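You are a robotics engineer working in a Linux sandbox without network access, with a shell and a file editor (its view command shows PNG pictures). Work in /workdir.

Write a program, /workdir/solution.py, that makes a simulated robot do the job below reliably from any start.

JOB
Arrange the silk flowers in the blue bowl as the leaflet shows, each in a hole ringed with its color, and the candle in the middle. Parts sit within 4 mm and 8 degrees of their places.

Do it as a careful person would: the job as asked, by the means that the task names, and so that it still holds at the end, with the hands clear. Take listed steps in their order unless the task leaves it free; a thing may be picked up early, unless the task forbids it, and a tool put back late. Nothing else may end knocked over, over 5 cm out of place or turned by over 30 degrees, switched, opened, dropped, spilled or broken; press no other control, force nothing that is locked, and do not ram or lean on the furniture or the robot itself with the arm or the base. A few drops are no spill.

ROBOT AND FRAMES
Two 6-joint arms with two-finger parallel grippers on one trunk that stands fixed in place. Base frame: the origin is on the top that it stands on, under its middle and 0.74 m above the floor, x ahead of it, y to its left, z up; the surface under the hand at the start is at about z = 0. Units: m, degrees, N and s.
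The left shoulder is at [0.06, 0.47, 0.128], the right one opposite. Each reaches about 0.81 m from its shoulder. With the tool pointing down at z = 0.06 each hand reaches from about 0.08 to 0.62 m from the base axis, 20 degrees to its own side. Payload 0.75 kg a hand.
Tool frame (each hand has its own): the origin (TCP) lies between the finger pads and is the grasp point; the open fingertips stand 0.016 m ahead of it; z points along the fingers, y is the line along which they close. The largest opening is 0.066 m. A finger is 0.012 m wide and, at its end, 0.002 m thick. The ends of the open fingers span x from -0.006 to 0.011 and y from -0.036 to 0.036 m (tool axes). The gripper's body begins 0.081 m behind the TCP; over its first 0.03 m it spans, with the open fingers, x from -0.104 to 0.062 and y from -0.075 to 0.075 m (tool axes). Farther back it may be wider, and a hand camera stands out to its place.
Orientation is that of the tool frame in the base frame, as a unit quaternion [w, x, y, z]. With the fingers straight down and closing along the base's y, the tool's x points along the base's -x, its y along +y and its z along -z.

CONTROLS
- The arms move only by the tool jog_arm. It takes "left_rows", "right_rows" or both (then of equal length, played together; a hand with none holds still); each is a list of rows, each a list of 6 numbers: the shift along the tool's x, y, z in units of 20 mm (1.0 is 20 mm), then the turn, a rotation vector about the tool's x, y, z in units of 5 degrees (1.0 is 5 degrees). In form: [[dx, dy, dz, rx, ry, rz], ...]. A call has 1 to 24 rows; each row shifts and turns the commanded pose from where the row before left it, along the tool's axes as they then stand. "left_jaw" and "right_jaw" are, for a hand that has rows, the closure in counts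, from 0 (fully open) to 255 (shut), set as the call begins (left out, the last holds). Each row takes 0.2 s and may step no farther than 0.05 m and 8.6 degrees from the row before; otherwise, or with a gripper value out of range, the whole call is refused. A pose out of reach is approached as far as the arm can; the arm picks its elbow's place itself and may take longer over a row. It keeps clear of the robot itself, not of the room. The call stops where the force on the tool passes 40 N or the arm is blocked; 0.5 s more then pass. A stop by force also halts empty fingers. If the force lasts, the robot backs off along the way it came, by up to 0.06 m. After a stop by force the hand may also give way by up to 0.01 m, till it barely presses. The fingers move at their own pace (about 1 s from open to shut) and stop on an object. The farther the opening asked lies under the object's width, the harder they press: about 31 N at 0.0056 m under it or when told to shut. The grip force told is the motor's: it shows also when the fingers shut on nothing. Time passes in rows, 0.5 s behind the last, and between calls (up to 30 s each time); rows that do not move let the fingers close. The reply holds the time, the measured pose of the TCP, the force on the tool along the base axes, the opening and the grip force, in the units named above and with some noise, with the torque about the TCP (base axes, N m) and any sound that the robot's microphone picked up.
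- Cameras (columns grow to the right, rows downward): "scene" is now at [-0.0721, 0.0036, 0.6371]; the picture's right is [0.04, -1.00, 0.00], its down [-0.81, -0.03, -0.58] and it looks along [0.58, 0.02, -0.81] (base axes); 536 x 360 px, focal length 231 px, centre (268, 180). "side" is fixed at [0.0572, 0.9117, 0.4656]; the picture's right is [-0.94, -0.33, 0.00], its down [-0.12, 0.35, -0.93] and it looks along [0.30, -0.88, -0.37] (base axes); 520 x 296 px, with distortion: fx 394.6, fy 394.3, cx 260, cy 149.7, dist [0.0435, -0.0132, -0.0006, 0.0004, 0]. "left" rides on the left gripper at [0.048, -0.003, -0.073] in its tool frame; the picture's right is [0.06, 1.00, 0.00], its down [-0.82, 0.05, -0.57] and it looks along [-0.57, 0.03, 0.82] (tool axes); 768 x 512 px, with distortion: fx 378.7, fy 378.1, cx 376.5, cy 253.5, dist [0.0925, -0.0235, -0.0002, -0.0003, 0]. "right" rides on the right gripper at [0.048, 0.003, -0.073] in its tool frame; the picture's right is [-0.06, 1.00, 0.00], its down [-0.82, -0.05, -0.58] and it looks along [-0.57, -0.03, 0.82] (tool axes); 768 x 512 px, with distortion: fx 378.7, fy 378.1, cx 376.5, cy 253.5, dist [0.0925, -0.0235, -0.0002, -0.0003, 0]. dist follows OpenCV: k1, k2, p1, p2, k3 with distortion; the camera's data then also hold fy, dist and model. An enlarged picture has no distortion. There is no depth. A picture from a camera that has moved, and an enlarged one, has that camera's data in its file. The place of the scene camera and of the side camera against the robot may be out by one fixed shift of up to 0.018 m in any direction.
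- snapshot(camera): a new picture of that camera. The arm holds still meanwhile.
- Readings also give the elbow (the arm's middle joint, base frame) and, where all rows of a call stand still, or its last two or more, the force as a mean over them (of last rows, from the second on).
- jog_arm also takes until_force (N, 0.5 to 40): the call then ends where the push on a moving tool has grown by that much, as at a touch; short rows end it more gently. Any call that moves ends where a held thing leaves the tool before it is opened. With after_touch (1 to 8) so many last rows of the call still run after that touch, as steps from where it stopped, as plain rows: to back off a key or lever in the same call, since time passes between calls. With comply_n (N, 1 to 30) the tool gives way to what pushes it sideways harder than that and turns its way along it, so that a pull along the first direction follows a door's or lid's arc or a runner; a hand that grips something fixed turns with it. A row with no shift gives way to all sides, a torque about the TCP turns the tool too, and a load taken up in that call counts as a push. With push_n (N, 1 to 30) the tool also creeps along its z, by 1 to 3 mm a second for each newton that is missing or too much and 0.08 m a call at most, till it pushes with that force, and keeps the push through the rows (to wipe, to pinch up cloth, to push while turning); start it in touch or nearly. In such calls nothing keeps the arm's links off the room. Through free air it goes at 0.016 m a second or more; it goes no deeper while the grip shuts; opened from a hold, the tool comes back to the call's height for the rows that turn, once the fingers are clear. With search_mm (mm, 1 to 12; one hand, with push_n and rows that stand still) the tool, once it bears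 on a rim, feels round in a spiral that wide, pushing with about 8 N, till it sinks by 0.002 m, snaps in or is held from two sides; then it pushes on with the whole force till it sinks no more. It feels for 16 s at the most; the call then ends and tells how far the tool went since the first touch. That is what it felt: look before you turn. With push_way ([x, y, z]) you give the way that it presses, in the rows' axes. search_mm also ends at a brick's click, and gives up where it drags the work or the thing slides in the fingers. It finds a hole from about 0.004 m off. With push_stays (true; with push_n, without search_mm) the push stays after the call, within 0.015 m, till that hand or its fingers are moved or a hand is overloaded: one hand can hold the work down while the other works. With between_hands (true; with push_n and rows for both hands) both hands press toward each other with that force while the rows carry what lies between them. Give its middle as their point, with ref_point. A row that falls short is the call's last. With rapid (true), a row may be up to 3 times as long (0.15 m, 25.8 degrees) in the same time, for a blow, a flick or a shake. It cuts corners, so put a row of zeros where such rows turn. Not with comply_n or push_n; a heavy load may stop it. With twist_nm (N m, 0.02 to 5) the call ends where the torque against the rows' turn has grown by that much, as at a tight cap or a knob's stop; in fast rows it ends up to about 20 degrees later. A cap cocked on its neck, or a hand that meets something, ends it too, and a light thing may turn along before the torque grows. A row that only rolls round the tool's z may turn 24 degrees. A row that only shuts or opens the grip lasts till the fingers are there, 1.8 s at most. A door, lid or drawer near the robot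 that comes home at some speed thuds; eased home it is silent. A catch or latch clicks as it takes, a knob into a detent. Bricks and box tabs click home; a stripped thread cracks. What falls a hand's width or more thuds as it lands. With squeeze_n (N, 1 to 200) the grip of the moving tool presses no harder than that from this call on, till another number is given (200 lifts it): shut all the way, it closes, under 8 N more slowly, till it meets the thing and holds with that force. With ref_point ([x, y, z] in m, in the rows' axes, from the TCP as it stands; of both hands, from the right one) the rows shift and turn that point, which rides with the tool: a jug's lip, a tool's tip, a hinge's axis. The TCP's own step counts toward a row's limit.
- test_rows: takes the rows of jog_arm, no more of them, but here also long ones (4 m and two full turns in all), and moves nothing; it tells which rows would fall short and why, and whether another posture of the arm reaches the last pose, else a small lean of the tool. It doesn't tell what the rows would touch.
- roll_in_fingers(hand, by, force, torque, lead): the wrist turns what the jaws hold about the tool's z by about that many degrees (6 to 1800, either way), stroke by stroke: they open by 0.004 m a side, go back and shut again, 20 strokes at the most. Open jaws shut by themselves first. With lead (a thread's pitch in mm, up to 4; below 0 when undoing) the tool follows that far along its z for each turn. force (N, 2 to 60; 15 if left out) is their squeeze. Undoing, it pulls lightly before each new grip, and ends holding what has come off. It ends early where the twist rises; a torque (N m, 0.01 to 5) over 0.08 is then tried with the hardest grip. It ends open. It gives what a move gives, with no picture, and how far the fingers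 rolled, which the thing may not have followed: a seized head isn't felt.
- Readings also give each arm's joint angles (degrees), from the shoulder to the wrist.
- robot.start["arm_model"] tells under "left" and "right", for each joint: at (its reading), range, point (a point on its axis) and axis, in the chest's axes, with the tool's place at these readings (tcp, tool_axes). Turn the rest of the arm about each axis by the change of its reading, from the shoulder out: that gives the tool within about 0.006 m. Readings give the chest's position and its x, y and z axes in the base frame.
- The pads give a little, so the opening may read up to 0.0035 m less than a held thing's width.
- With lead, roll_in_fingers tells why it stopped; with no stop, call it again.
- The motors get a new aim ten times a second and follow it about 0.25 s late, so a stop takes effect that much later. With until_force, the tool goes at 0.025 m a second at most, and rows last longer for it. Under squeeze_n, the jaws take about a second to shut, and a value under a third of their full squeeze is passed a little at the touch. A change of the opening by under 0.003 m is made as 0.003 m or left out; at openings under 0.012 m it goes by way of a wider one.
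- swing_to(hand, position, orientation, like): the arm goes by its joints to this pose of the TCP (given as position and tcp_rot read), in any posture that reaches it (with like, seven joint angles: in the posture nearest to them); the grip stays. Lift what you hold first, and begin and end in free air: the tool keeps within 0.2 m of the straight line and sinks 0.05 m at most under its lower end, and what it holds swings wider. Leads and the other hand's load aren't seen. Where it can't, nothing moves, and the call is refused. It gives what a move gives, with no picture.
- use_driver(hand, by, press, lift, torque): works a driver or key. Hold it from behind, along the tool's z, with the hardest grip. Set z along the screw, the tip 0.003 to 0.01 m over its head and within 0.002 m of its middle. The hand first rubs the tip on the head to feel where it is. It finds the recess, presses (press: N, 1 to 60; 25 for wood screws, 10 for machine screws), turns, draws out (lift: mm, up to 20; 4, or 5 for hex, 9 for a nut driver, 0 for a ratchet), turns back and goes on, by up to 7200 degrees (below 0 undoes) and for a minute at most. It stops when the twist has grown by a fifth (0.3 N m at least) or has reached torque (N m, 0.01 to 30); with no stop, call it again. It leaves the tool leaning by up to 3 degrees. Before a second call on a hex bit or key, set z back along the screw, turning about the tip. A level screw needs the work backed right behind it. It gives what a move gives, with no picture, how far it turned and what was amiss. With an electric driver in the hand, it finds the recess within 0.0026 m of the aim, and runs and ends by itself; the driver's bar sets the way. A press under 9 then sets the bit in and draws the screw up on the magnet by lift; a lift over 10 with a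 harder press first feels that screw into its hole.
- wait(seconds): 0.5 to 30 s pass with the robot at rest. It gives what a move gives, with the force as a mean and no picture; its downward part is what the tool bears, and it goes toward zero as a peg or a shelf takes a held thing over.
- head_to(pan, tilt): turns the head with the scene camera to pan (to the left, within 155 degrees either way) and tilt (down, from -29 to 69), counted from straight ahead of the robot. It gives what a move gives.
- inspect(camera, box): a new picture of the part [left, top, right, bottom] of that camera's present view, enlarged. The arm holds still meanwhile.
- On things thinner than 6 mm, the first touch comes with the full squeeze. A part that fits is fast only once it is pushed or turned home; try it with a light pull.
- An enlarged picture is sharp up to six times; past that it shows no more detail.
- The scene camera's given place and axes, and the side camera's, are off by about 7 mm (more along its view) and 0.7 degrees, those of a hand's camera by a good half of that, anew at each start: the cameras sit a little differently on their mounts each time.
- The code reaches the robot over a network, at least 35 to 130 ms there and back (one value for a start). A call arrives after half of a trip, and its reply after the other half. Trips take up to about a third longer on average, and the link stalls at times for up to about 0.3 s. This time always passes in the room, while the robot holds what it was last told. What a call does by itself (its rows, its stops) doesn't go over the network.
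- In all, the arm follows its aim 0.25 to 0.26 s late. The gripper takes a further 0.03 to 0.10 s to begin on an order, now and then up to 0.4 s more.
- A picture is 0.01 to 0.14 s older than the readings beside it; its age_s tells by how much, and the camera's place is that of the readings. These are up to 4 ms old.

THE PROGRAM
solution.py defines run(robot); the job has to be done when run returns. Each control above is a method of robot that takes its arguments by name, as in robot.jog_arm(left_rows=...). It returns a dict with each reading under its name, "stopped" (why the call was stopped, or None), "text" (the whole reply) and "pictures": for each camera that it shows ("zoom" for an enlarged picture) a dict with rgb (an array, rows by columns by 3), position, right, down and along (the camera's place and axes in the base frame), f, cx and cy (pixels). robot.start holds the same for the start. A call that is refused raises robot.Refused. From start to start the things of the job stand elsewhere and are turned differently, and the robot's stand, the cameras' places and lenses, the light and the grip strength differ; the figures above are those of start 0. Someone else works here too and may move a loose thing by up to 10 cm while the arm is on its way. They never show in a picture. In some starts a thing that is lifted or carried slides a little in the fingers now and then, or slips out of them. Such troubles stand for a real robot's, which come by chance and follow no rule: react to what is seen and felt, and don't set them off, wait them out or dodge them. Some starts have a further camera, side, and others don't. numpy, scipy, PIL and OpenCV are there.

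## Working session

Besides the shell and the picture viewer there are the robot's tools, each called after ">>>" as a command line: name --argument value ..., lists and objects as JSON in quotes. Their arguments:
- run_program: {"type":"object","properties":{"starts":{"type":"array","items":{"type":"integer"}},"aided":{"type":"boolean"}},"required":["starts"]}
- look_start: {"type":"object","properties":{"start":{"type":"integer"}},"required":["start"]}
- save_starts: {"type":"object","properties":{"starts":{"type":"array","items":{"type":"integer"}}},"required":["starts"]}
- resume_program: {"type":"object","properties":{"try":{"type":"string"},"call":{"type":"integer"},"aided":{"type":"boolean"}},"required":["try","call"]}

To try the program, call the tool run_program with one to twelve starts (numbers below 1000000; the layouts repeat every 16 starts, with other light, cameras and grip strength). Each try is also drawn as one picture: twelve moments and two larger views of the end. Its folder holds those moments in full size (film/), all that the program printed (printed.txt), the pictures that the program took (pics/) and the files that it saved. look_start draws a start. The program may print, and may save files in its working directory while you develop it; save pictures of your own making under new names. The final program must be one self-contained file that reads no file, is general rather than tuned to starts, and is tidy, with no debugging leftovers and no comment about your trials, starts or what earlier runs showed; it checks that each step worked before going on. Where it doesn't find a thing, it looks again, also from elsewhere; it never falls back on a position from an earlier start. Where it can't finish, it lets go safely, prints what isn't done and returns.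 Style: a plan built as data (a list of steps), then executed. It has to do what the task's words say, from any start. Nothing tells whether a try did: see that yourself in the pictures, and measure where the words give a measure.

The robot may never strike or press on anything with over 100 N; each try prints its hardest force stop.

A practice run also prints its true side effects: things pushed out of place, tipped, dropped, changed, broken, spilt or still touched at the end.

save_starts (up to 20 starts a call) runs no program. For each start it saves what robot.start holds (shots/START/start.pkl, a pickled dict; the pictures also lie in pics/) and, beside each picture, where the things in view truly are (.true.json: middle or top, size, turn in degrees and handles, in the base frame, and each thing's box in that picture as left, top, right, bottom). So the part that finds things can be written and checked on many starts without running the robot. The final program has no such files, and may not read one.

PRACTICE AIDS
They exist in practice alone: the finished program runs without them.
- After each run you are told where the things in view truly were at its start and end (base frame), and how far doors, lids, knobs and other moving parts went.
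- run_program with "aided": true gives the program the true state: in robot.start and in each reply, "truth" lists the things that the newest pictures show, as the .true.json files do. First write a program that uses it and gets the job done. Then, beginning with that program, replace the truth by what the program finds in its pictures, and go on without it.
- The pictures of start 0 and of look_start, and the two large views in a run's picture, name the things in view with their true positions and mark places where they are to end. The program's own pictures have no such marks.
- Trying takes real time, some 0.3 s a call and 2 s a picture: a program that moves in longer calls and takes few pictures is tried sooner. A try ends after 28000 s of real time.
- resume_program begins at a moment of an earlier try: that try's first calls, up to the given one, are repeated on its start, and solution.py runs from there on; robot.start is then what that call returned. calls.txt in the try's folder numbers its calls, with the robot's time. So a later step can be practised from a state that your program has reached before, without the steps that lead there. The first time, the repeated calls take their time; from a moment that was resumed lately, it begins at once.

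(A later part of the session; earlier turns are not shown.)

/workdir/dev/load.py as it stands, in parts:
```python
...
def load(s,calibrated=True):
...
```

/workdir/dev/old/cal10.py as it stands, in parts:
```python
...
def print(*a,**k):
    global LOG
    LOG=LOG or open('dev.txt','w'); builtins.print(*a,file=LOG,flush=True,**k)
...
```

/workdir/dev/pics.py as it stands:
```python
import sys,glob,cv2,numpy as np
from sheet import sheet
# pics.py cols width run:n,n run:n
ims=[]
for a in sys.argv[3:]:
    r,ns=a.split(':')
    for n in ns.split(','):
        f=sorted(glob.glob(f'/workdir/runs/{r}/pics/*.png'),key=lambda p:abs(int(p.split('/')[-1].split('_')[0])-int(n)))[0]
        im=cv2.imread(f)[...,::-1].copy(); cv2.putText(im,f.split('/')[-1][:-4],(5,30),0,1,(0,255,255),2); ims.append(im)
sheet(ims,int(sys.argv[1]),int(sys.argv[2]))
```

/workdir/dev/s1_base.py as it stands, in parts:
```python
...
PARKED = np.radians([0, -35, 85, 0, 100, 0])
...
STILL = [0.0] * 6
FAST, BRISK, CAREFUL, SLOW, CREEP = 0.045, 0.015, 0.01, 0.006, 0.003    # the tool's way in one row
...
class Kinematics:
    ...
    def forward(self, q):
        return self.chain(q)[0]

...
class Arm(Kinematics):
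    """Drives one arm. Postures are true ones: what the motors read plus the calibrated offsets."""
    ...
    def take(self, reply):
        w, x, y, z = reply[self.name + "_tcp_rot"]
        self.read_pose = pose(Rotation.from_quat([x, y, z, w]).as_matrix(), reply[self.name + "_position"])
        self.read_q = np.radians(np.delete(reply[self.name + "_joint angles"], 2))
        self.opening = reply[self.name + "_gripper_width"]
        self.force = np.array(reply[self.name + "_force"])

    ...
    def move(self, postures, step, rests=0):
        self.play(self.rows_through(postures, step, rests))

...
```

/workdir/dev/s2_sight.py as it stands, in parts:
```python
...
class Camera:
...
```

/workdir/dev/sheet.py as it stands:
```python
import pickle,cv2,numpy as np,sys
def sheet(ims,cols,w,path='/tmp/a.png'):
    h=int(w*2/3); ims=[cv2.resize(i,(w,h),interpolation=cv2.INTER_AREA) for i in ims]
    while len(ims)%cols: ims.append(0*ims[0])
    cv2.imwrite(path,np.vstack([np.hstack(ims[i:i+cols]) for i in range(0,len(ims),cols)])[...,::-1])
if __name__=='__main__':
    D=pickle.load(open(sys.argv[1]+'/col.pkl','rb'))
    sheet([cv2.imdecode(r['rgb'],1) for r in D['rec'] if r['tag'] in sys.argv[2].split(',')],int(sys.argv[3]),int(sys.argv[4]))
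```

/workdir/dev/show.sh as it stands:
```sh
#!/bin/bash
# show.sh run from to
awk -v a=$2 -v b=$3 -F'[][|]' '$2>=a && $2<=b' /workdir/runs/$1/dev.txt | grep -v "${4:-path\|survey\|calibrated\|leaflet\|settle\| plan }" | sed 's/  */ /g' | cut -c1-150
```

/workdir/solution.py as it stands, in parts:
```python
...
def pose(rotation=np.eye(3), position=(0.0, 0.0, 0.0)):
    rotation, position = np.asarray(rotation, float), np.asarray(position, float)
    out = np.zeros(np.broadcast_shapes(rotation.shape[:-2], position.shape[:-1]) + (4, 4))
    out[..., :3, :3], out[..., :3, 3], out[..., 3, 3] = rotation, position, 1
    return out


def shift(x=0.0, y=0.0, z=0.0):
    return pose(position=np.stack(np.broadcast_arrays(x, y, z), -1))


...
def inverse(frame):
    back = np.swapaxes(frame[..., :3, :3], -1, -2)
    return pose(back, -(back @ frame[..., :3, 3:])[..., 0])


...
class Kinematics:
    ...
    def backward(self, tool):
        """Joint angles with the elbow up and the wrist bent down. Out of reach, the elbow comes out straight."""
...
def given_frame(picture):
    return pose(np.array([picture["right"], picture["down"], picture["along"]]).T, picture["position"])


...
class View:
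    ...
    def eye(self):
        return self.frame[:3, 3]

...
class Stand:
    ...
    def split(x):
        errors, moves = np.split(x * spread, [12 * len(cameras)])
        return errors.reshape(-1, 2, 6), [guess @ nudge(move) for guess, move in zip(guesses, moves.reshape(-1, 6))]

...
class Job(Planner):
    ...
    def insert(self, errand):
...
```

```bash
cd /workdir/runs; ./../dev/show.sh 017_start37 493 620 "path\|calibrated\|leaflet\|track\|held" | cut -c1-135 | head -75; sed -n '497,503p' 017_start37/calls.txt | cut -c1-300
```

```text
[495|552|894s] approach [4.9 7.9 0. ] [-0.55 1.58 -2.45 -0.26 -1.4 -2.37] lag [ 0.04 -1.15 3.26 -1.38 -0.57 2.7 ] way [-1.2 1.8 4.7 -3.
[496|553|895s] approach [ 1.9 1. -5.6] [-0.13 0.76 -0.35 -0.19 0.13 -0.49] lag [ 0.13 -1.69 3.51 -1.24 -0.66 3.04] way [-1.2 1.8 4.7 -3
[497|554|896s] approach [-0.8 0.7 -2.7] [ 0.07 0.18 0.12 -0.09 -0.05 0.34] lag [ 0.09 -1.78 3.45 -1.2 -0.64 2.87] way [-1.2 1.8 4.7 -3.
[498|555|897s] advance -4 [-2.808 0.3798 0.4473] [ 1.2 6. -0.6]
[499|556|898s] advance 0 [-4.0545 0.4722 0.2774] [0.9 6.3 0.5]
[500|557|900s] advance 4 [-2.8131 0.3777 -4.3935] [ 0.6 3.3 -0.7]
[501|558|901s] advance 8 [-0.873 0.3925 -3.5 ] [-0.5 5. -0.7]
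[502|559|902s] advance 12 [-1.4084 1.3144 -3.6596] [1.3 6.1 0. ]
[503|560|903s] advance 17 [-1.0724 1.6323 -8.0876] [-1.4 -2.7 -0.5]
[503|560|903s] pushed 8.9 True [-1.4 -2.7 -0.5] 0.022
[508|567|913s] in hand turned 1.5 grip [3.1 0.3 0.3] fit [0.9816 0.9157 0. ] axis [ 0.9537 -0.0262 -0.2997]
[511|571|921s] approach [ 7.7 -0.9 -6.3] [-0.62 1.18 -1.17 0.36 0.47 -0.63] lag [ 0.23 -2.17 3.92 -1.46 -0.33 3.13] way [-1.2 -1.8 4.9 
[512|572|922s] approach [-1.2 -1.4 -0.7] [ 0.14 -0.22 0.54 -0.22 0.3 0.25] lag [ 0.13 -2.01 3.54 -1.31 -0.54 2.96] way [-1.2 -1.8 4.9 -
[513|573|923s] approach [-3.7 1.2 -0.9] [ 0.36 0.08 -0.08 0.19 0.19 -0.13] lag [-0.05 -2.05 3.58 -1.41 -0.64 3.02] way [-1.2 -1.8 4.9 -
[514|574|925s] approach [2.6 0.1 0.4] [-0.26 0.15 -0.26 -0.1 -0.22 0.05] lag [ 0.11 -2.14 3.74 -1.35 -0.51 2.99] way [-1.2 -1.8 4.9 -3.
[515|575|926s] approach [ 0.6 -0.4 0.9] [-0.05 -0.05 -0.1 0.11 0.05 -0.37] lag [ 0.13 -2.12 3.78 -1.4 -0.53 3.18] way [-1.2 -1.8 4.9 -3
[516|576|927s] approach [-1.2 -1.7 0.1] [ 0.04 -0.68 1.12 -0.14 -0.24 0.85] lag [ 0.12 -1.85 3.34 -1.35 -0.43 2.84] way [-1.2 -1.8 4.9 
[517|577|928s] advance -4 [ 0.7125 2.0774 -6.2084] [ 1.5 6.3 -1.3]
[518|578|930s] advance 0 [ 1.0555 1.7824 -7.3917] [0.3 3.6 1.1]
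[518|578|930s] pushed -7.4 True [0.3 3.6 1.1] 0.022
[526|588|955s] in hand turned 2.6 grip [-0.4 0.5 2.3] fit [0.9747 0. 1. ] axis [ 0.9582 -0.0667 -0.2783]
[529|592|963s] approach [ 0.1 0.9 -2.9] [ 0.01 0.35 -0.08 -0.17 -0.02 0.08] lag [ 0.04 -1.84 3.31 -1.25 -0.48 2.74] way [-1.2 -1.8 4.9 
[530|593|964s] approach [-0.3 0.7 0.5] [ 0.02 0.06 -0.18 0.01 -0.07 -0.4 ] lag [ 0.03 -1.89 3.44 -1.25 -0.42 3.02] way [-1.2 -1.8 4.9 -
[531|594|965s] approach [-0.5 -0.4 -0.1] [ 0. -0.23 0.32 0.17 -0.17 -0.03] lag [ 0.03 -1.77 3.28 -1.34 -0.34 3.03] way [-1.2 -1.8 4.9 -
[532|595|966s] advance -4 [ 0.0854 0.6114 -3.6825] [0.6 5. 0.3]
[533|596|967s] advance 0 [ 1.0399 0.6457 -3.8268] [1.2 4.1 1. ]
[534|597|968s] advance 4 [ 1.5645 0.247 -0.9267] [0.5 4.7 0.3]
[535|598|969s] advance 8 [ 1.8975 0.2557 -5.0679] [-0.4 2.2 0.4]
[536|599|971s] advance 12 [ 1.7211 0.6693 -5.4696] [-0.3 1.2 0.4]
[537|600|972s] advance 17 [ 1.3854 1.293 -7.9102] [-0.4 0.1 0.8]
[537|600|972s] pushed 9.1 True [-0.4 0.1 0.8] 0.0206
[542|607|983s] in hand turned 1.3 grip [ 4.4 0.1 -1.9] fit [0.9845 0.9981 0. ] axis [ 0.9513 -0.0715 -0.2998]
[545|611|991s] approach [ 0. 2.5 -4.6] [ 0.13 1.23 -1.41 0.23 0.67 -0.25] lag [-0.01 -1.98 4.41 -1.38 -0.71 2.94] way [-1.2 1.8 4.9 -3.
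[546|612|992s] approach [ 0.5 0.6 -7.7] [-0.04 0.51 0.42 -0.38 -0.09 0.36] lag [ 0.02 -2.34 4.11 -1.12 -0.65 2.69] way [-1.2 1.8 4.9 -3
[547|613|993s] approach [-0.2 -0.3 -0.7] [-0.02 -0.19 0.45 -0.11 -0.21 -0.16] lag [ 0.03 -2.24 3.89 -1.06 -0.54 2.77] way [-1.2 1.8 4.9
[548|614|994s] advance -4 [ 0.8785 0.3565 -1.8264] [0.4 6.8 0.3]
[549|615|995s] advance 0 [ 1.0548 0.7771 -2.1241] [ 0.2 4.7 -0.1]
[550|616|996s] advance 4 [ 0.0979 0.9332 -2.5556] [1. 4.2 0.5]
[551|617|998s] advance 8 [-0.0069 0.7362 -3.8114] [ 0. 2.6 -0.8]
[552|618|999s] advance 12 [ 0.0076 1.1525 -3.4353] [-0.5 4.1 1.2]
[553|619|1000s] advance 17 [ 0.9547 1.4381 -8.67 ] [-0.4 0.4 0.3]
[553|619|1000s] pushed 8.3 True [-0.4 0.4 0.3] 0.0203
[561|629|1026s] in hand turned 0.7 grip [ 3.5 -0. -2.5] fit [0.9696 1. 0.325 ] axis [ 0.9551 -0.0678 -0.2885]
[564|633|1035s] approach [ 1.6 -0.5 -0.8] [-0.1 0.26 -0.37 0.14 0.3 0.1 ] lag [ 0.12 -1.4 3.55 -1.35 -0.39 2.63] way [-1.2 1.8 4.7 -3.1
[565|634|1036s] approach [-0.8 0.3 1.2] [ 0.11 0.12 -0.58 0.52 0.31 -0.62] lag [ 0.05 -1.49 3.95 -1.72 -0.61 3.06] way [-1.2 1.8 4.7 -3
[566|635|1037s] approach [ 1.3 0.1 -1.8] [-0.16 0.04 0.37 -0.48 -0.36 0.13] lag [ 0.13 -1.51 3.76 -1.47 -0.43 3. ] way [-1.2 1.8 4.7 -3
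[567|636|1038s] advance -4 [ 0.0571 -0.542 1.4324] [-0.7 -2.3 -0.1]
[568|637|1040s] advance 0 [-0.1002 -1.1237 -0.3887] [-0.1 -0.2 0.3]
[569|638|1041s] advance 4 [-0.5247 -0.113 0.8842] [0.2 2.8 2.4]
[570|639|1042s] advance 8 [-1.6519 -0.1529 4.0399] [0.9 3.8 0.8]
[571|640|1043s] advance 12 [-1.3221 0.3861 3.9757] [0.6 4.9 1.4]
[572|641|1044s] advance 17 [-0.7797 0.4347 0.5118] [0.5 3.1 0.9]
[573|642|1045s] advance 22 [-0.734 0.7123 -0.0819] [0.8 4.3 0.4]
[574|643|1046s] advance 26 [-0.5249 0.5254 -3.1384] [-1.3 0.4 1. ]
[575|644|1047s] advance 29 [ 0.1256 0.9101 -2.4326] [-0.9 1.6 1.5]
[576|645|1048s] advance 32 [ 0.2757 0.2286 -5.4415] [-3. -4. 2.8]
[576|645|1048s] pushed 26.6 True [-3. -4. 2.8] 0.0203
[578|647|1053s] seated yellow tulip 150 frog [0.3767 0.1166 0.0734]
[579|648|1053s] shows right yellow tulip 1.0 1.0 55.0
[579|648|1053s] STEP set yellow tulip 3 0
[579|648|1053s] plan yellow tulip take [3.1] put [4.] both [[7.1]]
[586|655|1074s] close tulip mid [ 0.303 -0.045 0.009] axis [-0.62 0.78 0.1 ] fit [0.99 0.98 0.97] score 57 ERR [-3.1 -1.6 -1.8] dtilt -
[586|655|1074s] plan yellow tulip take [3.6] put [4.5] both [[8.1]]
[586|655|1074s] errand left lean 45 at 0.158 hole 30 [0.2607 0.0089 0.0159]
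[589|658|1082s] shows left yellow tulip 1.0 1.0 64.0
[590|659|1084s] approach [ 0.1 3.9 -3.8] [ 0.1 0.14 0.81 -1.23 0.19 0.69] lag [-0.1 -0.14 -0.81 1.23 -0.19 -0.69] way [-1.7 3.4 -1.6 -2
[591|660|1085s] approach [ 1.1 -0.8 0.4] [-0.14 0.15 -0.51 0.94 0.24 -1. ] lag [-0. -0.24 -0.45 0.57 -0.35 0.01] way [-1.7 3.4 -1.6 -2.
[592|661|1086s] approach [-0.9 -0.3 0.3] [ 0.14 -0. -0.14 0.43 0.21 -0.09] lag [-0.07 -0.24 -0.38 0.35 -0.46 0.05] way [-1.7 3.4 -1.6 -
[593|662|1088s] at grasp [ 0.7 0.5 -1.4] [-0.1 2.3 0.6]
[594|663|1090s] grip 0.0235 0.023
[600|671|1107s] in hand turned 2.8 grip [-2.3 -0.4 1.9] fit [0.8875 0.9997 1. ] axis [-0.6736 0.0183 -0.7389]
[603|675|1115s] approach [ 4.6 -0.2 2.1] [-0.31 0.39 -0.84 0.45 -0.29 0.23] lag [ 0.23 -0.63 0.46 -0.09 -0.17 -0.17] way [ 1.2 -1.8 6.7
[604|676|1116s] approach [1.9 0.5 0.3] [-0.13 0.31 -0.58 -0.01 0.17 0. ] lag [ 0.33 -0.85 0.87 -0.09 -0.29 -0.17] way [ 1.2 -1.8 6.7 -2
[605|677|1117s] approach [0.1 0.6 1.1] [-0.13 -0.16 0.14 0.2 -0.04 -0.03] lag [ 0.39 -0.77 0.79 -0.19 -0.28 -0.16] way [ 1.2 -1.8 6.7 -
[606|678|1118s] advance -4 [1.5721 0.2437 1.0728] [ 4.9 -1. 1.4]
497 896.1 s jog_arm
498 897.2 s jog_arm
499 898.4 s jog_arm
500 899.5 s jog_arm
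501 900.9 s jog_arm
502 902.0 s jog_arm
503 903.4 s jog_arm
```

```bash
cd /workdir/dev; cat load.py; cat > /tmp/q.py <<'E'
import sys,json,glob,re
sys.path.insert(0,'/workdir')
import solution as S, numpy as np
np.set_printoptions(precision=1,suppress=True)
for r in ['017_start34','017_start37','017_start44','017_start45','017_start46']:
    L=open(f'/workdir/runs/{r}/dev.txt').read().split('\n')
    mounts={}
    for n,l in enumerate(L):
        if ' seated ' in l:
            num=int(l.split('|')[1]); 
            m=[x for x in L[n:n+3] if 'shows' in x]
            if not m: continue
            name=m[0].split()[2]
            fs=glob.glob(f'/workdir/runs/{r}/pics/*_{name}.json')
            f=min((f for f in fs if 'true' not in f),key=lambda p:abs(int(p.split('/')[-1].split('_')[0])-num-1))
            j=json.load(open(f))
            G=S.given_frame(j)
            sg=1 if name=='right' else -1
            M=S.pose(np.array([[-0.06*sg,1,0],[-0.82,-0.05*sg,-0.58],[-0.57,-0.03*sg,0.82]]).T,[0.048,0.003*sg,-0.073])
            K=S.Kinematics(name)
            q=np.degrees(K.backward(G@S.inverse(M)@S.shift(z=0.05)))
            lag=[x for x in L[:n] if 'approach' in x][-1].split('lag')[1].split('way')[0]
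            print(r[-2:],name[0],l.split('seated')[1].split('frog')[0].split()[-2:],q.round(0),re.sub(' +',' ',lag))
E
cd /tmp; python q.py
```

```text
import os,pickle,time,json,sys; sys.path.insert(0,'/workdir/dev'); os.chdir('/workdir/dev')
PARTS=['s1_base.py','s2_sight.py','s3_find.py','s4_cell.py','s5_plan.py','s6_job.py']
exec(compile(''.join(open(p).read() for p in PARTS),'parts','exec'))
np.set_printoptions(precision=1,suppress=True,linewidth=190)
VERBOSE=False
def log(*a):
    if VERBOSE: print(*a)
def log_sticks(*a): pass
from sheet import sheet
class R: pass
def robot_of(s):
    r=R(); r.start=pickle.load(open(f'../shots/{s}/start.pkl','rb')); return r
def table_of(D):
    tb=Table()
    for t in D['truth']:
        p=np.array(t['centre']); n=t['name']
        if 'bowl' in n: tb.bowl=p[:2]
        elif 'frog' in n: tb.frog=pose(rot_z(np.radians(t['yaw'])),[*p[:2],0.03])
        elif 'holder' in n: tb.holders.append(Box(pose(rot_z(np.radians(t['yaw'])),p),t['size']))
        elif 'leaflet' in n: tb.leaflet=pose(rot_z(np.radians(t['yaw']+90)),[*p[:2],0])@shift(-0.0965)
    return tb
def load(s,calibrated=True):
    D=pickle.load(open(f'../data/col{s}.pkl','rb')); r=robot_of(s)
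    arms=[Arm(r,n) for n in ('left','right')]; cams={a.name:Camera(r,a.name,a) for a in arms}; cams['scene']=Camera(r,'scene')
    if calibrated:
        for a,o in zip(arms,D['offset']): a.offset=o
        for n,c in cams.items(): c.error=D['error'][n]
    V=[]
    for x in D['rec']:
        g=x['given']; v=View(cams[x['cam']],dict(rgb=cv2.imdecode(x['rgb'],1),right=g[:3,0],down=g[:3,1],along=g[:3,2],position=g[:3,3],f=x['focal'][0],fy=x['focal'][1],cx=x['centre'][0]+.5,cy=x['centre'][1]+.5,dist=x['bend']),[]); v.tag=x['tag']
        v.blockers=list(ROBOT_SOLIDS)
        for a,q,o in zip(arms,x['q'],x['opening']): v.blockers+=finger_solids(a.forward(q+a.offset),o) if a.name==x['cam'] else a.solids(q+a.offset,o)
        V.append(v)
    return D,V,table_of(D),cams
34 l ['chrysanthemum', '0'] [ 25.  33.  78. -11.  76. -70.]  [-0.01 -0.68 0.51 0.36 -0.09 -0.27] 
34 l ['chrysanthemum', '240'] [ 50.  33.  66.  41.  72. -81.]  [-0.05 -0.84 0.79 0.79 -0.24 -0.36] 
34 r ['chrysanthemum', '120'] [ -6. -24. 152.  15.  42. 129.]  [-0.64 -0.86 0.07 0.03 -0.35 -0.05] 
34 r ['rose', '300'] [ -8.  -3.  90.  20.  70. 152.]  [ 0.59 -0.82 -0.18 -1.06 0.06 0.74] 
34 l ['rose', '60'] [ -10.  -27.  108.  -14.   93. -102.]  [-0.22 -0.59 1.13 -0.03 -0.06 -0.2 ] 
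37 r ['chrysanthemum', '240'] [  50.   25.   94.   91.   34. -124.]  [ 0.16 0.07 -0.44 0.06 0.24 -0.04] 
37 l ['chrysanthemum', '120'] [ 77.  29. 114. -89.  98. -15.]  [ 0.42 -0.53 -0.06 0.4 -0.24 -0.31] 
37 l ['chrysanthemum', '0'] [ 22.  35.  79.  65.  82. -89.]  [ 0.04 -0.79 0.6 0.27 -0.08 -0.46] 
37 l ['rose', '180'] [ 82.  20. 119. -92.  82. 139.]  [ 0.02 -0.28 -0.1 0.15 -0.2 0.05] 
37 r ['rose', '300'] [36. 51. 58. 90. 78. 68.]  [ 0.13 -1.21 2.98 0.61 -0.25 -2.4 ] 
37 l ['rose', '60'] [  17.   32.   85.   60.   94. -120.]  [ 0.06 -0.43 0.08 -0.33 -0.17 0.22] 
37 r ['tulip', '270'] [ -6. -15. 138.  22.  46.  63.]  [ 0.17 -0.26 2.17 2.88 -0.1 -3.15] 
37 r ['tulip', '150'] [ 79.  43.  62. -86.  55. -85.]  [ 0.13 -1.51 3.76 -1.47 -0.43 3. ] 
37 l ['tulip', '30'] [-23. -14. 126.  47.  63. -97.]  [ 0.39 -0.77 0.79 -0.19 -0.28 -0.16] 
37 l ['candle', '0'] [ 30.  20.  72.  44.  91. -97.]  [-0.11 -0.22 0.21 -0.02 0.05 -0.21] 
44 l ['chrysanthemum', '240'] [  62.   40.   61.   46.   87. -114.]  [-0.25 -0.68 -0.19 1.42 0.52 -0.2 ] 
44 r ['chrysanthemum', '0'] [ 29.  26. 107.  70.  98.  27.]  [-0.03 -0.41 0.63 0.64 0.3 -0.91] 
44 l ['chrysanthemum', '120'] [  46.   40.   72.   66.   82. -107.]  [-0. -0.5 0.24 1.29 0.39 -0.03] 
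44 r ['rose', '300'] [   5.   48.   67.   41.   96. -130.]  [ 0.05 -0.76 -0.13 0.48 -0.2 0.33] 
44 r ['rose', '180'] [-22. -30. 160.   5.  28.  -6.]  [-0.19 -1.86 0.87 0.81 -0.53 0.4 ] 
44 r ['rose', '60'] [-30.   8. 134.  59.  50.  53.]  [-0.06 -0.8 0.9 0.57 0.13 -0.62] 
44 r ['tulip', '30'] [ 10.  46.  61. -25.  68. -99.]  [-0.1 -0.73 0.4 0.75 0.23 -0.21] 
44 r ['tulip', '270'] [-14.   6. 119.  37.  44. 149.]  [-0.03 -1.17 -0.43 0.54 -0.29 0.25] 
44 r ['tulip', '150'] [  77.    8.   91.  -31.   61. -132.]  [-0.51 -0.8 -0.18 0.7 -0.01 0.06] 
44 l ['candle', '0'] [ 63.  24.  64.  28.  62. -47.]  [-0.62 -0.78 -0.22 1.53 -0.06 0. ] 
45 l ['chrysanthemum', '0'] [-27. -10. 149.  30.  61.  42.]  [-0. -0.38 0.2 0.08 0.13 -0.02] 
45 l ['chrysanthemum', '240'] [ 59.  28.  69.  16.  70. -43.]  [ 0.01 -0.73 0.63 0.64 -0.63 -0.72] 
45 r ['chrysanthemum', '120'] [ 74.  19. 105.   4.  73.  11.]  [ 0.19 -0.47 0.58 0.43 -0.4 -0.21] 
45 r ['rose', '180'] [  91.   22.  112. -107.   62.  141.]  [-0.08 -0.56 0.79 -0.15 -0.49 0.41] 
45 l ['rose', '60'] [   6.   -5.   85.  -17.  102. -102.]  [-0.21 0.37 -0.07 0.18 0.36 -0.79] 
46 l ['chrysanthemum', '0'] [  24.   -0.  132.   97.   49. -122.]  [ 0.31 0.09 -0.13 -0.32 -0.5 0.21] 
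46 l ['chrysanthemum', '120'] [ 50.  31.  62.  20.  95. -91.]  [ 0.15 0.29 -0.24 -0.02 0.38 -0.03] 
46 r ['chrysanthemum', '240'] [ 47.  37.  83. 111.  31. -94.]  [-0.02 -0.81 0.56 0.39 0.17 -0.4 ] 
46 r ['rose', '180'] [  41.   32.   85.   82.   55. -107.]  [ 0.2 -0.49 0.41 0.15 0. 0.05] 
46 l ['rose', '300'] [ 16.  32. 106. 101.  91.  61.]  [ 0.12 -0.36 0.23 -0.38 -0.56 -0.45] 
46 l ['rose', '60'] [ 77.   3. 129. -89.  56. 129.]  [-0.07 0.46 -0.09 -0.36 -0.33 0.07] 
46 r ['tulip', '30'] [ 76.  37.  59. -52.  43.  52.]  [ 0.01 -0.93 0.48 0.07 -0.35 0.52] 
46 l ['tulip', '270'] [ 22.  32.  73.  69.  94. -94.]  [ 0.36 -0.47 -0.07 -0.56 -0.31 0.15] 
46 r ['tulip', '150'] [  50.   21.  104.  128.   44. -141.]  [ 0.05 -0.26 0.25 0.15 0.35 -0.05] 
46 l ['candle', '0'] [ 40.   1.  96.  34.  51. -47.]  [ 0.53 0.22 -0.58 -0.8 -0.13 0.75] 
```

```bash
cd /workdir/runs; grep "approach\|errand\|at grasp\|pushed\|frog plan" 017_start37/dev.txt | sed 's/  */ /g' | awk '/approach/{l=$0; sub(/.*lag/,"lag",l); next} /errand/{a=$3; next} /frog plan/{print; next} {print $1,a,$2,l}' | cut -c1-150 | head -32; ls 017_start37; head -c 1500 017_start37/printed.txt
```

```text
[54|70|92s] frog plan [11.7 11.5 10.4 10.4 10.6 10.6 11.5 11.5] 19.200309200861426 left [ 0. 0. -1.] 0.0
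[65|81|115s]  at lag [-0.2 -0.35 0.09 0.42 0.33 -0.27] way [ 1.2 2.4 2.8 2. -5.2 -1.8]
[154|180|277s] right at lag [ 0.31 -0.31 -0.57 -1.32 -0.14 1.03] way [ 1.2 3. -1.6 2. -2.4 -1.8]
[175|204|309s] right pushed lag [ 0.16 0.07 -0.44 0.06 0.24 -0.04] way [ 1.2 3.6 -1.6 4.2 -1.6 -5.1]
[193|222|347s] left at lag [-0.12 -0.96 -0.02 -0.33 0.05 0.31] way [ 1.9 1.8 2.3 2. -2.8 -1.8]
[214|246|379s] left pushed lag [ 0.42 -0.53 -0.06 0.4 -0.24 -0.31] way [-1.2 4.8 -1.7 2. -1.6 3.1]
[230|262|412s] left at lag [ 0.1 -1.19 0.09 -0.75 0.06 0.42] way [ 1.2 -1.8 5. 2. -4.2 -1.8]
[252|287|448s] left pushed lag [ 0.04 -0.79 0.6 0.27 -0.08 -0.46] way [ 1.2 -1.8 6.6 2. -2.5 -4.9]
[267|302|475s] left at lag [-0.18 -0.47 -0.34 0.9 -0.38 -0.48] way [-1.2 3. -1.6 -2. -2.9 1.8]
[290|328|512s] left pushed lag [ 0.02 -0.28 -0.1 0.15 -0.2 0.05] way [-1.7 3.2 1.6 -2. -1.6 4.2]
[307|345|545s] right at lag [ 0.28 -0.07 0.08 -0.91 0.49 0.77] way [-1.7 1.8 3.2 -2. -5.2 1.8]
[328|369|577s] right pushed lag [ 0.13 -1.21 2.98 0.61 -0.25 -2.4 ] way [ 1.2 1.9 1.6 2. -1.6 -2.9]
[343|384|606s] right at lag [-0.39 0.33 1.19 -0.91 -1.77 0.04] way [ 1.2 2.7 2.1 2. -4.8 -1.8]
[388|436|685s] right at lag [-0.57 0.44 1.16 -0.8 -1.63 -0.15] way [ 1.2 2.7 2.2 2. -4.9 -1.8]
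[410|458|732s] left at lag [-0.06 -0.5 -0.45 0.99 -0.3 -0.61] way [-2.4 3.6 1.6 -3.7 -3.6 2.8]
[432|483|770s] left pushed lag [ 0.06 -0.43 0.08 -0.33 -0.17 0.22] way [ 1.2 1.8 3.4 -2. -3. -3.2]
[448|499|802s] right at lag [-0.16 -0.7 1.58 -0.93 -1.43 -0.5 ] way [ 1.2 -1.8 5.3 2. -4.6 -1.8]
[469|523|836s] right pushed lag [ 0.17 -0.26 2.17 2.88 -0.1 -3.15] way [ 1.2 2.1 1.8 5. -1.6 -6.2]
[484|538|864s] right at lag [-0.51 0.43 0.82 -1.64 -1.97 0.33] way [-1.2 4.4 1.7 -2. -6.2 1.8]
[503|560|903s] right pushed lag [ 0.09 -1.78 3.45 -1.2 -0.64 2.87] way [-1.2 1.8 4.7 -3.1 -1.6 5.6]
[518|578|930s] right pushed lag [ 0.12 -1.85 3.34 -1.35 -0.43 2.84] way [-1.2 -1.8 4.9 -3.1 -1.6 5.6]
[537|600|972s] right pushed lag [ 0.03 -1.77 3.28 -1.34 -0.34 3.03] way [-1.2 -1.8 4.9 -3.1 -1.6 5.7]
[553|619|1000s] right pushed lag [ 0.03 -2.24 3.89 -1.06 -0.54 2.77] way [-1.2 1.8 4.9 -3.1 -1.6 5.6]
[576|645|1048s] right pushed lag [ 0.13 -1.51 3.76 -1.47 -0.43 3. ] way [-1.2 1.8 4.7 -3.1 -1.6 5.6]
[593|662|1088s] left at lag [-0.07 -0.24 -0.38 0.35 -0.46 0.05] way [-1.7 3.4 -1.6 -2.6 -2. 1.8]
[614|686|1127s] left pushed lag [ 0.39 -0.77 0.79 -0.19 -0.28 -0.16] way [ 1.2 -1.8 6.7 -2. -3.8 -4.2]
[629|701|1152s] left at lag [ 0.41 -0.69 -0.62 -1.08 -0.52 0.76] way [ 3.3 1.8 1.6 2. -4.5 -1.8]
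[651|726|1192s] left pushed lag [-0.11 -0.22 0.21 -0.02 0.05 -0.21] way [-1.2 -1.8 6.4 -2. -3.7 -4.1]
calls.txt
dev.txt
film
film.png
pics
printed.txt
solution.py
set red rose 3: the fingers did not close on the red rose
The centerpiece is done.
```

```bash
cd /workdir/runs; ../dev/show.sh 017_start37 294 322 "xxxx" | cut -c1-170; sed -n '306,322p' 017_start37/calls.txt | tr '\n' ';'
```

```text
[294|332|519s] path left 0.035 2
[296|334|525s] path right 0.035 1
[298|336|528s] path right 0.035 1
[300|338|531s] close rose mid [ 0.219 -0.533 0.015] axis [-0.23 0.95 0.23] fit [1. 0.98 1. ] score 55 ERR [-3.4 0.6 1. ] dtilt -3.2
[300|338|531s] close rose mid [ 0.316 -0.401 0.015] axis [-0.21 0.95 0.21] fit [0.74 0.99 0.67] score 23 ERR [-6.9 1.5 -0.7] dtilt -2.3
[300|338|531s] close rose mid [ 0.322 -0.398 0.038] axis [ 0.01 -0.87 0.48] fit [1. 1. 0.32] score 20 ERR [-0.7 5.2 21.7] dtilt -19.0
[300|338|531s] plan red rose take [3.9] put [4. 4.5] both [[-inf, 8.3]]
[300|338|531s] errand right lean -60 at 0.103 hole 300 [ 0.2087 -0.4927 0.0249]
[301|339|534s] path right 0.035 2
[303|341|539s] shows right red rose 1.0 1.0 42.0
[304|342|541s] approach [ 1.5 2.2 -0.3] [-0.55 -0.12 -0.23 0.93 -0.48 -1.38] lag [ 0.55 0.12 0.23 -0.93 0.48 1.38] way [-1.7 1.8 3.2 -2. -5.2 1.8]
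[305|343|542s] approach [-0.5 0.3 -0.4] [ 0.14 0.06 0.07 0. -0.02 0.48] lag [ 0.45 0.08 0.17 -0.93 0.49 1.04] way [-1.7 1.8 3.2 -2. -5.2 1.8]
[306|344|544s] approach [-1.4 0.3 -1.2] [ 0.34 0.29 0.18 -0.05 0.01 0.56] lag [ 0.28 -0.07 0.08 -0.91 0.49 0.77] way [-1.7 1.8 3.2 -2. -5.2 1.8]
[307|345|545s] at grasp [ 1. 0.9 -8.2] [0.8 0.4 1.2]
[308|346|547s] grip 0.0342 0.032
[309|347|550s] path right 0.035 2
[311|350|555s] path right 0.035 1
[313|353|558s] in hand turned 3.1 grip [-4.1 0.4 9.1] fit [0.993 1. 1. ] axis [ 0.8605 0.0537 -0.5066]
[313|353|558s] held rose mid [ 0.338 -0.074 0.22 ] axis [ 0.37 -0.41 0.84] fit [0.99 1. 1. ] score 41 ERR [ 2.3 -3.8 -3.3] dtilt 3.1
[314|355|558s] track 4 [-1.0677 1.5856 0.0222] -0.052
[314|355|558s] path right 0.035 2
[316|357|563s] approach [0.9 2. 3. ] [ 0.13 0.63 -2.44 -1.36 0.42 2.92] lag [ 0.15 -0.69 2.52 0.45 0.07 -2.16] way [ 1.2 1.9 1.6 2. -1.6 -2.9]
[317|358|564s] approach [-0.6 0.4 -3.9] [ 0.05 0.52 -0.32 -0.2 0.29 0.07] lag [ 0.11 -1.06 2.75 0.59 -0.13 -2.21] way [ 1.2 1.9 1.6 2. -1.6 -2.9]
[318|359|565s] approach [ 0.4 0.1 -0.4] [-0.03 0.3 -0.47 -0.04 0.23 0.39] lag [ 0.13 -1.21 2.98 0.61 -0.25 -2.4 ] way [ 1.2 1.9 1.6 2. -1.6 -2.9]
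[319|360|566s] advance -4 [ 0.0555 -0.2878 1.3393] [1.2 0.6 0.2]
[320|361|568s] advance 0 [ 1.3728 -1.0575 -1.5193] [-0.7 0. 0. ]
[321|362|569s] advance 4 [ 0.8164 0.06 -2.8356] [ 0. -0.1 0.9]
[322|363|570s] advance 8 [ 0.2956 -0.4127 0.1238] [-1.5 -0.3 0.5]
306 543.5 s jog_arm;307 544.9 s jog_arm;308 547.2 s jog_arm;309 550.4 s jog_arm;310 554.9 s jog_arm;311 554.9 s inspect;312 558.5 s jog_arm;313 558.6 s inspect;314 559.1 s inspect;315 561.3 s jog_arm;316 563.3 s jog_arm;317 564.4 s jog_arm;318 565.4 s jog_arm;319 566.5 s jog_arm;320 567.5 s jog_arm;321 568.7 s jog_arm;322 569.8 s jog_arm;
```

```bash
cd /workdir/dev; cp ../solution.py /tmp/solution_017.py; ls ../runs/017_start37/pics | grep "^34[0-3]"; cat > /tmp/exp.py <<'E'

def log(*a): pass
def run(robot):
    np.set_printoptions(precision=2, suppress=True, linewidth=200)
    arm = Arm(robot, "right")
    cam = Camera(robot, "right", arm)
    G = np.array(GIVEN)
    pre = G @ inverse(cam.mount)
    q = arm.backward(pre)
    print(np.degrees(q), pre)
    arm.move([PARKED], FAST)
    def show(tag):
        d = inverse(arm.command) @ arm.read_pose
        print(tag, 'vs command', d[:3, 3] * 1000, Rotation.from_matrix(d[:3, :3]).as_rotvec(degrees=True), 'joints', np.degrees(arm.read_q))
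    show('parked')
    arm.move([arm.backward(shift(z=0.1) @ pre), q], FAST)
    show('pre')
    rows = [[0, 0, 0.3, 0, 0, 0]] * 10
    r = robot.test_rows(right_rows=rows)
    print({k: v for k, v in r.items() if k != 'pictures'})
    for k in range(2):
        r = robot.jog_arm(right_rows=rows[:5] + [STILL])
        arm.take(r); arm.command = arm.command @ shift(z=0.03)
        print(r['stopped'], r['text'][:600], list(r))
        show('down')
    arm.move([q], SLOW); show('pre')
    arm.move([arm.backward(shift(z=0.1) @ pre), PARKED], FAST); show('parked')
    P = arm.forward(PARKED)
    x, y, z, w = Rotation.from_matrix(P[:3, :3]).as_quat()
    r = robot.swing_to(hand='right', position=P[:3, 3].tolist(), orientation=[w, x, y, z])
    arm.take(r); arm.command = P
    print(r['stopped'], r['text'][:600])
    show('swung')
    arm.move([q + [0, -0.5, 0, 0, 0, 0]], FAST); show('away')
    arm.move([PARKED], FAST); show('parked')
E
python - <<'E'
import json,sys,glob
sys.path.insert(0,'/workdir')
import os; os.chdir('/tmp')
import solution as S
f=[p for p in glob.glob('/workdir/runs/017_start37/pics/34[0-2]_right.json')][0]
G=S.given_frame(json.load(open(f)))
src=''.join(open('/workdir/dev/'+p).read() for p in ['s1_base.py','s2_sight.py'])+f'\nGIVEN={G.tolist()}\n'+open('/tmp/exp.py').read()
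open('/workdir/solution.py','w').write(src)
E
```

```text
341_right.json
341_right.png
```

>>> run_program --starts '[37]' --aided true

```text
start 37: the program ran to its end; ended at 25 s after 10 calls; force stops 0; side effects: none; picture: runs/018_start37/film.png
truly, at the start (base frame, m): footed bowl middle [0.378, 0.119, 0.036], turned 95.0 degrees; flower frog middle [0.149, 0.276, 0.027], turned -115.0 degrees; white silk chrysanthemum middle [0.515, -0.152, 0.016], turned -108.0 degrees; red silk rose middle [0.222, -0.534, 0.014], turned -163.0 degrees; white silk chrysanthemum middle [0.373, 0.536, 0.016], turned -4.0 degrees; red silk rose middle [0.323, -0.403, 0.016], turned -70.0 degrees; white silk chrysanthemum middle [0.542, 0.342, 0.052], turned -46.0 degrees; red silk rose middle [0.188, -0.017, 0.013], turned 74.0 degrees; yellow silk tulip middle [0.416, -0.383, 0.011], turned 83.0 degrees; yellow silk tulip middle [0.306, -0.043, 0.011], turned -141.0 degrees; yellow silk tulip middle [0.362, -0.461, 0.011], turned -91.0 degrees; taper candle middle [0.406, 0.464, 0.102], turned -70.0 degrees; stem holder middle [0.363, -0.258, 0.018], turned -84.0 degrees; stem holder middle [0.228, -0.222, 0.018], turned -96.0 degrees; stem holder middle [0.429, 0.4, 0.018], turned -70.0 degrees; centerpiece leaflet middle [0.64, 0.133, 0.133], turned -84.0 degrees
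truly, at the end (base frame, m): footed bowl middle [0.378, 0.119, 0.036], turned 95.0 degrees; flower frog middle [0.149, 0.276, 0.027], turned -115.0 degrees; white silk chrysanthemum middle [0.515, -0.152, 0.016], turned -108.0 degrees; red silk rose middle [0.222, -0.534, 0.014], turned -163.0 degrees; white silk chrysanthemum middle [0.373, 0.536, 0.016], turned -4.0 degrees; red silk rose middle [0.323, -0.403, 0.016], turned -70.0 degrees; white silk chrysanthemum middle [0.542, 0.342, 0.052], turned -46.0 degrees; red silk rose middle [0.188, -0.017, 0.013], turned 74.0 degrees; yellow silk tulip middle [0.416, -0.383, 0.011], turned 83.0 degrees; yellow silk tulip middle [0.306, -0.043, 0.011], turned -141.0 degrees; yellow silk tulip middle [0.362, -0.461, 0.011], turned -91.0 degrees; taper candle middle [0.406, 0.464, 0.102], turned -70.0 degrees; stem holder middle [0.429, 0.4, 0.018], turned -70.0 degrees; centerpiece leaflet middle [0.64, 0.133, 0.133], turned -84.0 degrees
 "right joints allow a turn about the tool's z of", 'chest position', 'chest axes', 'head pan, tilt', 'truth', 'pictures']
down vs command [-5.03 -1.35  1.43] [-0.73 -0.63 -1.72] joints [-14.4  18.6 114.4  -2.8  96.6 -77.9]
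None time_s: 11.3
left_position: [0.3049, 0.1799, 0.2935]
left_tcp_rot: [-0.006, 0.002, 1.0, 0.007]
left_force: [1.5, -1.3, 0.2]
left_wrist_torque: [0.02, 0.02, 0.0]
left_gripper_width: 0.0661
left_gripper_force: 0.2
left_joint angles: [49.8, 6.4, 0.0, 69.4, 0.1, 105.3, 49.6]
left_elbow: [0.1201, 0.3991, 0.42]
right_position: [0.2487, -0.5289, 0.0383]
right_tcp_rot: [-0.307, -0.484, 0.768, 0.287]
right_force: [2.1, -0.5, -1.7]
right_wrist_torque: [0.06, 0.03, 0.02]
right_gripper_width: 0.0661
right_gripper_force: 0.1
right_joint angles: [-14.5, 18.6, 0.0, 120.3, -2.8, 90.8, -77.8]
right_elbow: [0.2 ['stopped', 'text', 'time_s', 'left_position', 'left_tcp_rot', 'left_force', 'left_wrist_torque', 'left_gripper_width', 'left_gripper_force', 'left_joint angles', 'left_elbow', 'right_position', 'right_tcp_rot', 'right_force', 'right_wrist_torque', 'right_gripper_width', 'right_gripper_force', 'right_joint angles', 'right_elbow', "right joints allow a turn about the tool's z of", 'chest position', 'chest axes', 'head pan, tilt', 'truth', 'pictures']
down vs command [-6.41 -2.69  2.35] [-0.73 -0.63 -1.72] joints [-14.5  18.6 120.3  -2.8  90.8 -77.8]
pre vs command [-1.13 -0.33  2.91] [-0.35 -1.16 -0.54] joints [-14.3  18.8 108.5  -2.7 101.9 -77.8]
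parked vs command [ 3.24 -4.25  3.78] [-0.97  0.8   0.39] joints [ -3.9 -35.7  85.7   3.2 100.2  -2.5]
None time_s: 19.5
left_position: [0.3049, 0.1798, 0.2934]
left_tcp_rot: [-0.006, 0.002, 1.0, 0.007]
left_force: [1.4, -1.4, 0.6]
left_wrist_torque: [0.02, 0.02, -0.01]
left_gripper_width: 0.0661
left_gripper_force: 0.0
left_joint angles: [49.8, 6.4, 0.0, 69.5, 0.1, 105.3, 49.6]
left_elbow: [0.1201, 0.3991, 0.42]
right_position: [0.2669, -0.4708, 0.4228]
right_tcp_rot: [0.25, 0.001, 0.968, 0.001]
right_force: [-0.6, -1.5, -3.1]
right_wrist_torque: [0.05, 0.0, 0.03]
right_gripper_width: 0.0661
right_gripper_force: 0.1
right_joint angles: [-0.5, -34.8, 0.0, 85.7, 0.3, 100.2, -0.3]
right_elbow: [-0.062
swung vs command [ 2.49 -0.8   4.63] [-0.08  1.04  0.14] joints [ -0.5 -34.8  85.7   0.3 100.2  -0.3]
away vs command [-2.89 -0.3   0.22] [-0.21  0.14  0.  ] joints [-13.8  -9.6 108.   -3.7 102.5 -76.5]
parked vs command [ 3.41 -0.06  6.03] [ 0.21  1.64 -0.05] joints [  0.5 -35.3  85.7  -0.2 100.5   0.3]
```

```bash
cd /workdir/runs/018_start37; cut -c1-700 printed.txt | grep -v "^left_\|^right_" | head -30
```

```text
[-14.08  17.99 108.18  -3.64 102.25 -76.82] [[-0.35 -0.58 -0.74  0.29]
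 [-0.91  0.39  0.12 -0.54]
 [ 0.22  0.72 -0.66  0.09]
 [ 0.    0.    0.    1.  ]]
parked vs command [ 2.21 -5.4   2.15] [-1.27 -0.01  0.62] joints [ -5.8 -36.   86.    4.1  99.6  -3.7]
pre vs command [-2.52  1.52 -3.99] [ 0.03 -0.82 -1.5 ] joints [-14.3  18.5 107.5  -2.7 102.8 -78. ]
{'stopped': None, 'text': 'every row is in reach', 'every row is in reach': '', 'truth': [{'name': 'footed bowl', 'centre': [0.378, 0.119, 0.036], 'size': [0.166, 0.166, 0.071], 'yaw': 95.0, 'tilt': 0, 'foot_top_z': [0.0, 0.071]}, {'name': 'flower frog', 'centre': [0.149, 0.276, 0.027], 'size': [0.111, 0.111, 0.054], 'yaw': -115.0, 'tilt': 0, 'foot_top_z': [0.0, 0.054]}, {'name': 'white silk chrysanthemum', 'centre': [0.515, -0.152, 0.016], 'size': [0.049, 0.05, 0.119], 'yaw': -108.0, 'tilt': 78, 'foot_top_z': [-0.021, 0.052]}, {'name': 'red silk rose', 'centre': [0.222, -0.534, 0.014], 'size': [0.049, 0.05, 0.12], 'yaw': -163.0, 'tilt': 80, 'foot_top_z': [-0.027, 0.055]}, {'name': 'white si
None time_s: 9.6
down vs command [-5.03 -1.35  1.43] [-0.73 -0.63 -1.72] joints [-14.4  18.6 114.4  -2.8  96.6 -77.9]
None time_s: 11.3
down vs command [-6.41 -2.69  2.35] [-0.73 -0.63 -1.72] joints [-14.5  18.6 120.3  -2.8  90.8 -77.8]
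pre vs command [-1.13 -0.33  2.91] [-0.35 -1.16 -0.54] joints [-14.3  18.8 108.5  -2.7 101.9 -77.8]
parked vs command [ 3.24 -4.25  3.78] [-0.97  0.8   0.39] joints [ -3.9 -35.7  85.7   3.2 100.2  -2.5]
None time_s: 19.5
swung vs command [ 2.49 -0.8   4.63] [-0.08  1.04  0.14] joints [ -0.5 -34.8  85.7   0.3 100.2  -0.3]
away vs command [-2.89 -0.3   0.22] [-0.21  0.14  0.  ] joints [-13.8  -9.6 108.   -3.7 102.5 -76.5]
parked vs command [ 3.41 -0.06  6.03] [ 0.21  1.64 -0.05] joints [  0.5 -35.3  85.7  -0.2 100.5   0.3]
```

```bash
cd /workdir/runs/017_start37; ls pics | grep "^3[345].*png" | tr '\n' ' '; sed -n '294,306p' calls.txt | tr '\n' ';'; cd /workdir/dev; python pics.py 2 600 017_start37:335,337,341,350
```

```text
333_left.png 338_right.png 341_right.png 344_right.png 352_zoom.png 354_zoom.png 355_zoom.png 294 518.6 s jog_arm;295 524.0 s jog_arm;296 525.0 s jog_arm;297 527.5 s jog_arm;298 527.6 s snapshot;299 530.8 s jog_arm;300 530.8 s snapshot;301 534.0 s jog_arm;302 539.1 s jog_arm;303 539.2 s snapshot;304 541.2 s jog_arm;305 542.4 s jog_arm;306 543.5 s jog_arm;
```

View /tmp/a.png

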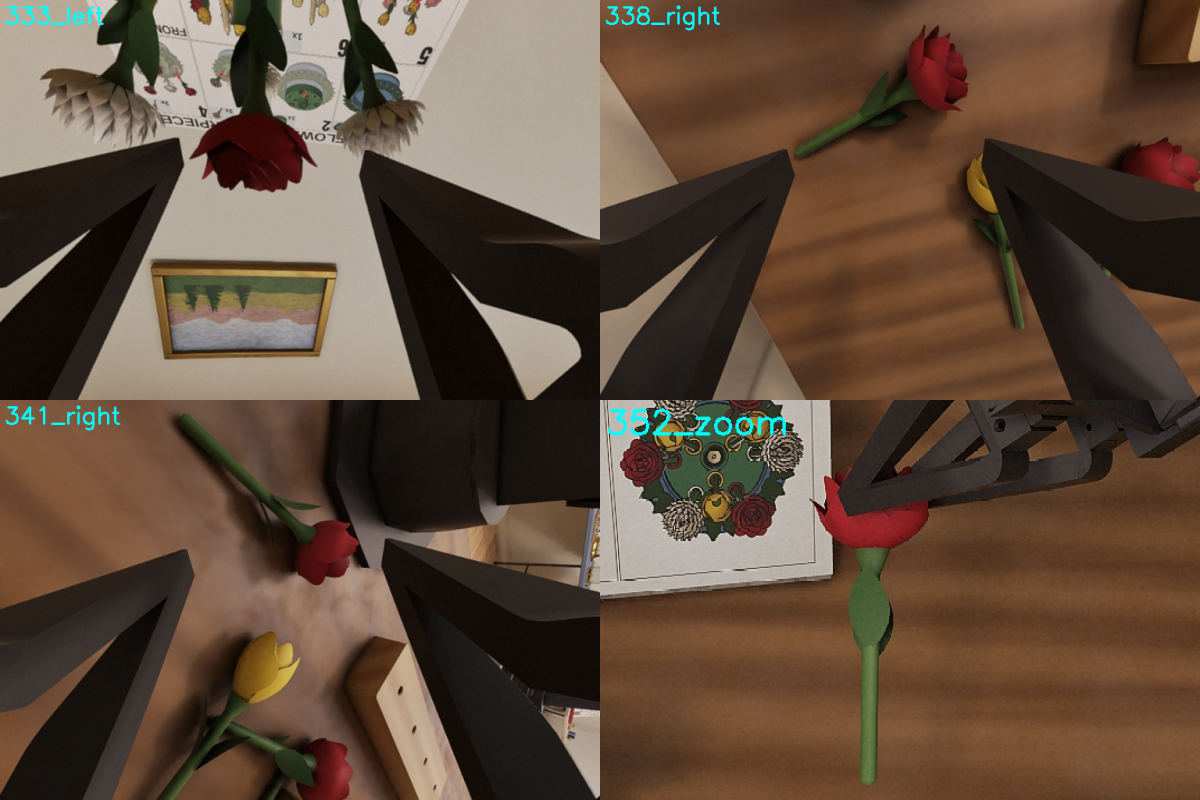

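```bash
cd /workdir/dev; python - <<'E'
import json,sys,glob,re
s=open('/workdir/solution.py').read()
j=json.load(open('/workdir/runs/017_start37/pics/344_right.json'))
import numpy as np
G=np.eye(4); G[:3,:3]=np.array([j['right'],j['down'],j['along']]).T; G[:3,3]=j['position']
s=re.sub(r'GIVEN=.*',f'GIVEN={G.tolist()}',s)
s=s.replace("print({k: v for k, v in r.items() if k != 'pictures'})","print('TEST', {k: v for k, v in r.items() if k not in ('pictures', 'truth')})")
s=s.replace("print(r['stopped'], r['text'][:600], list(r))","print('REPLY', r['stopped'], [l for l in r['text'].split(chr(10)) if not l.startswith(('left_', 'right_', 'chest', 'head'))])")
s=s.replace("print(r['stopped'], r['text'][:600])","")
open('/workdir/solution.py','w').write(s)
E
```

```text
(no output)
```

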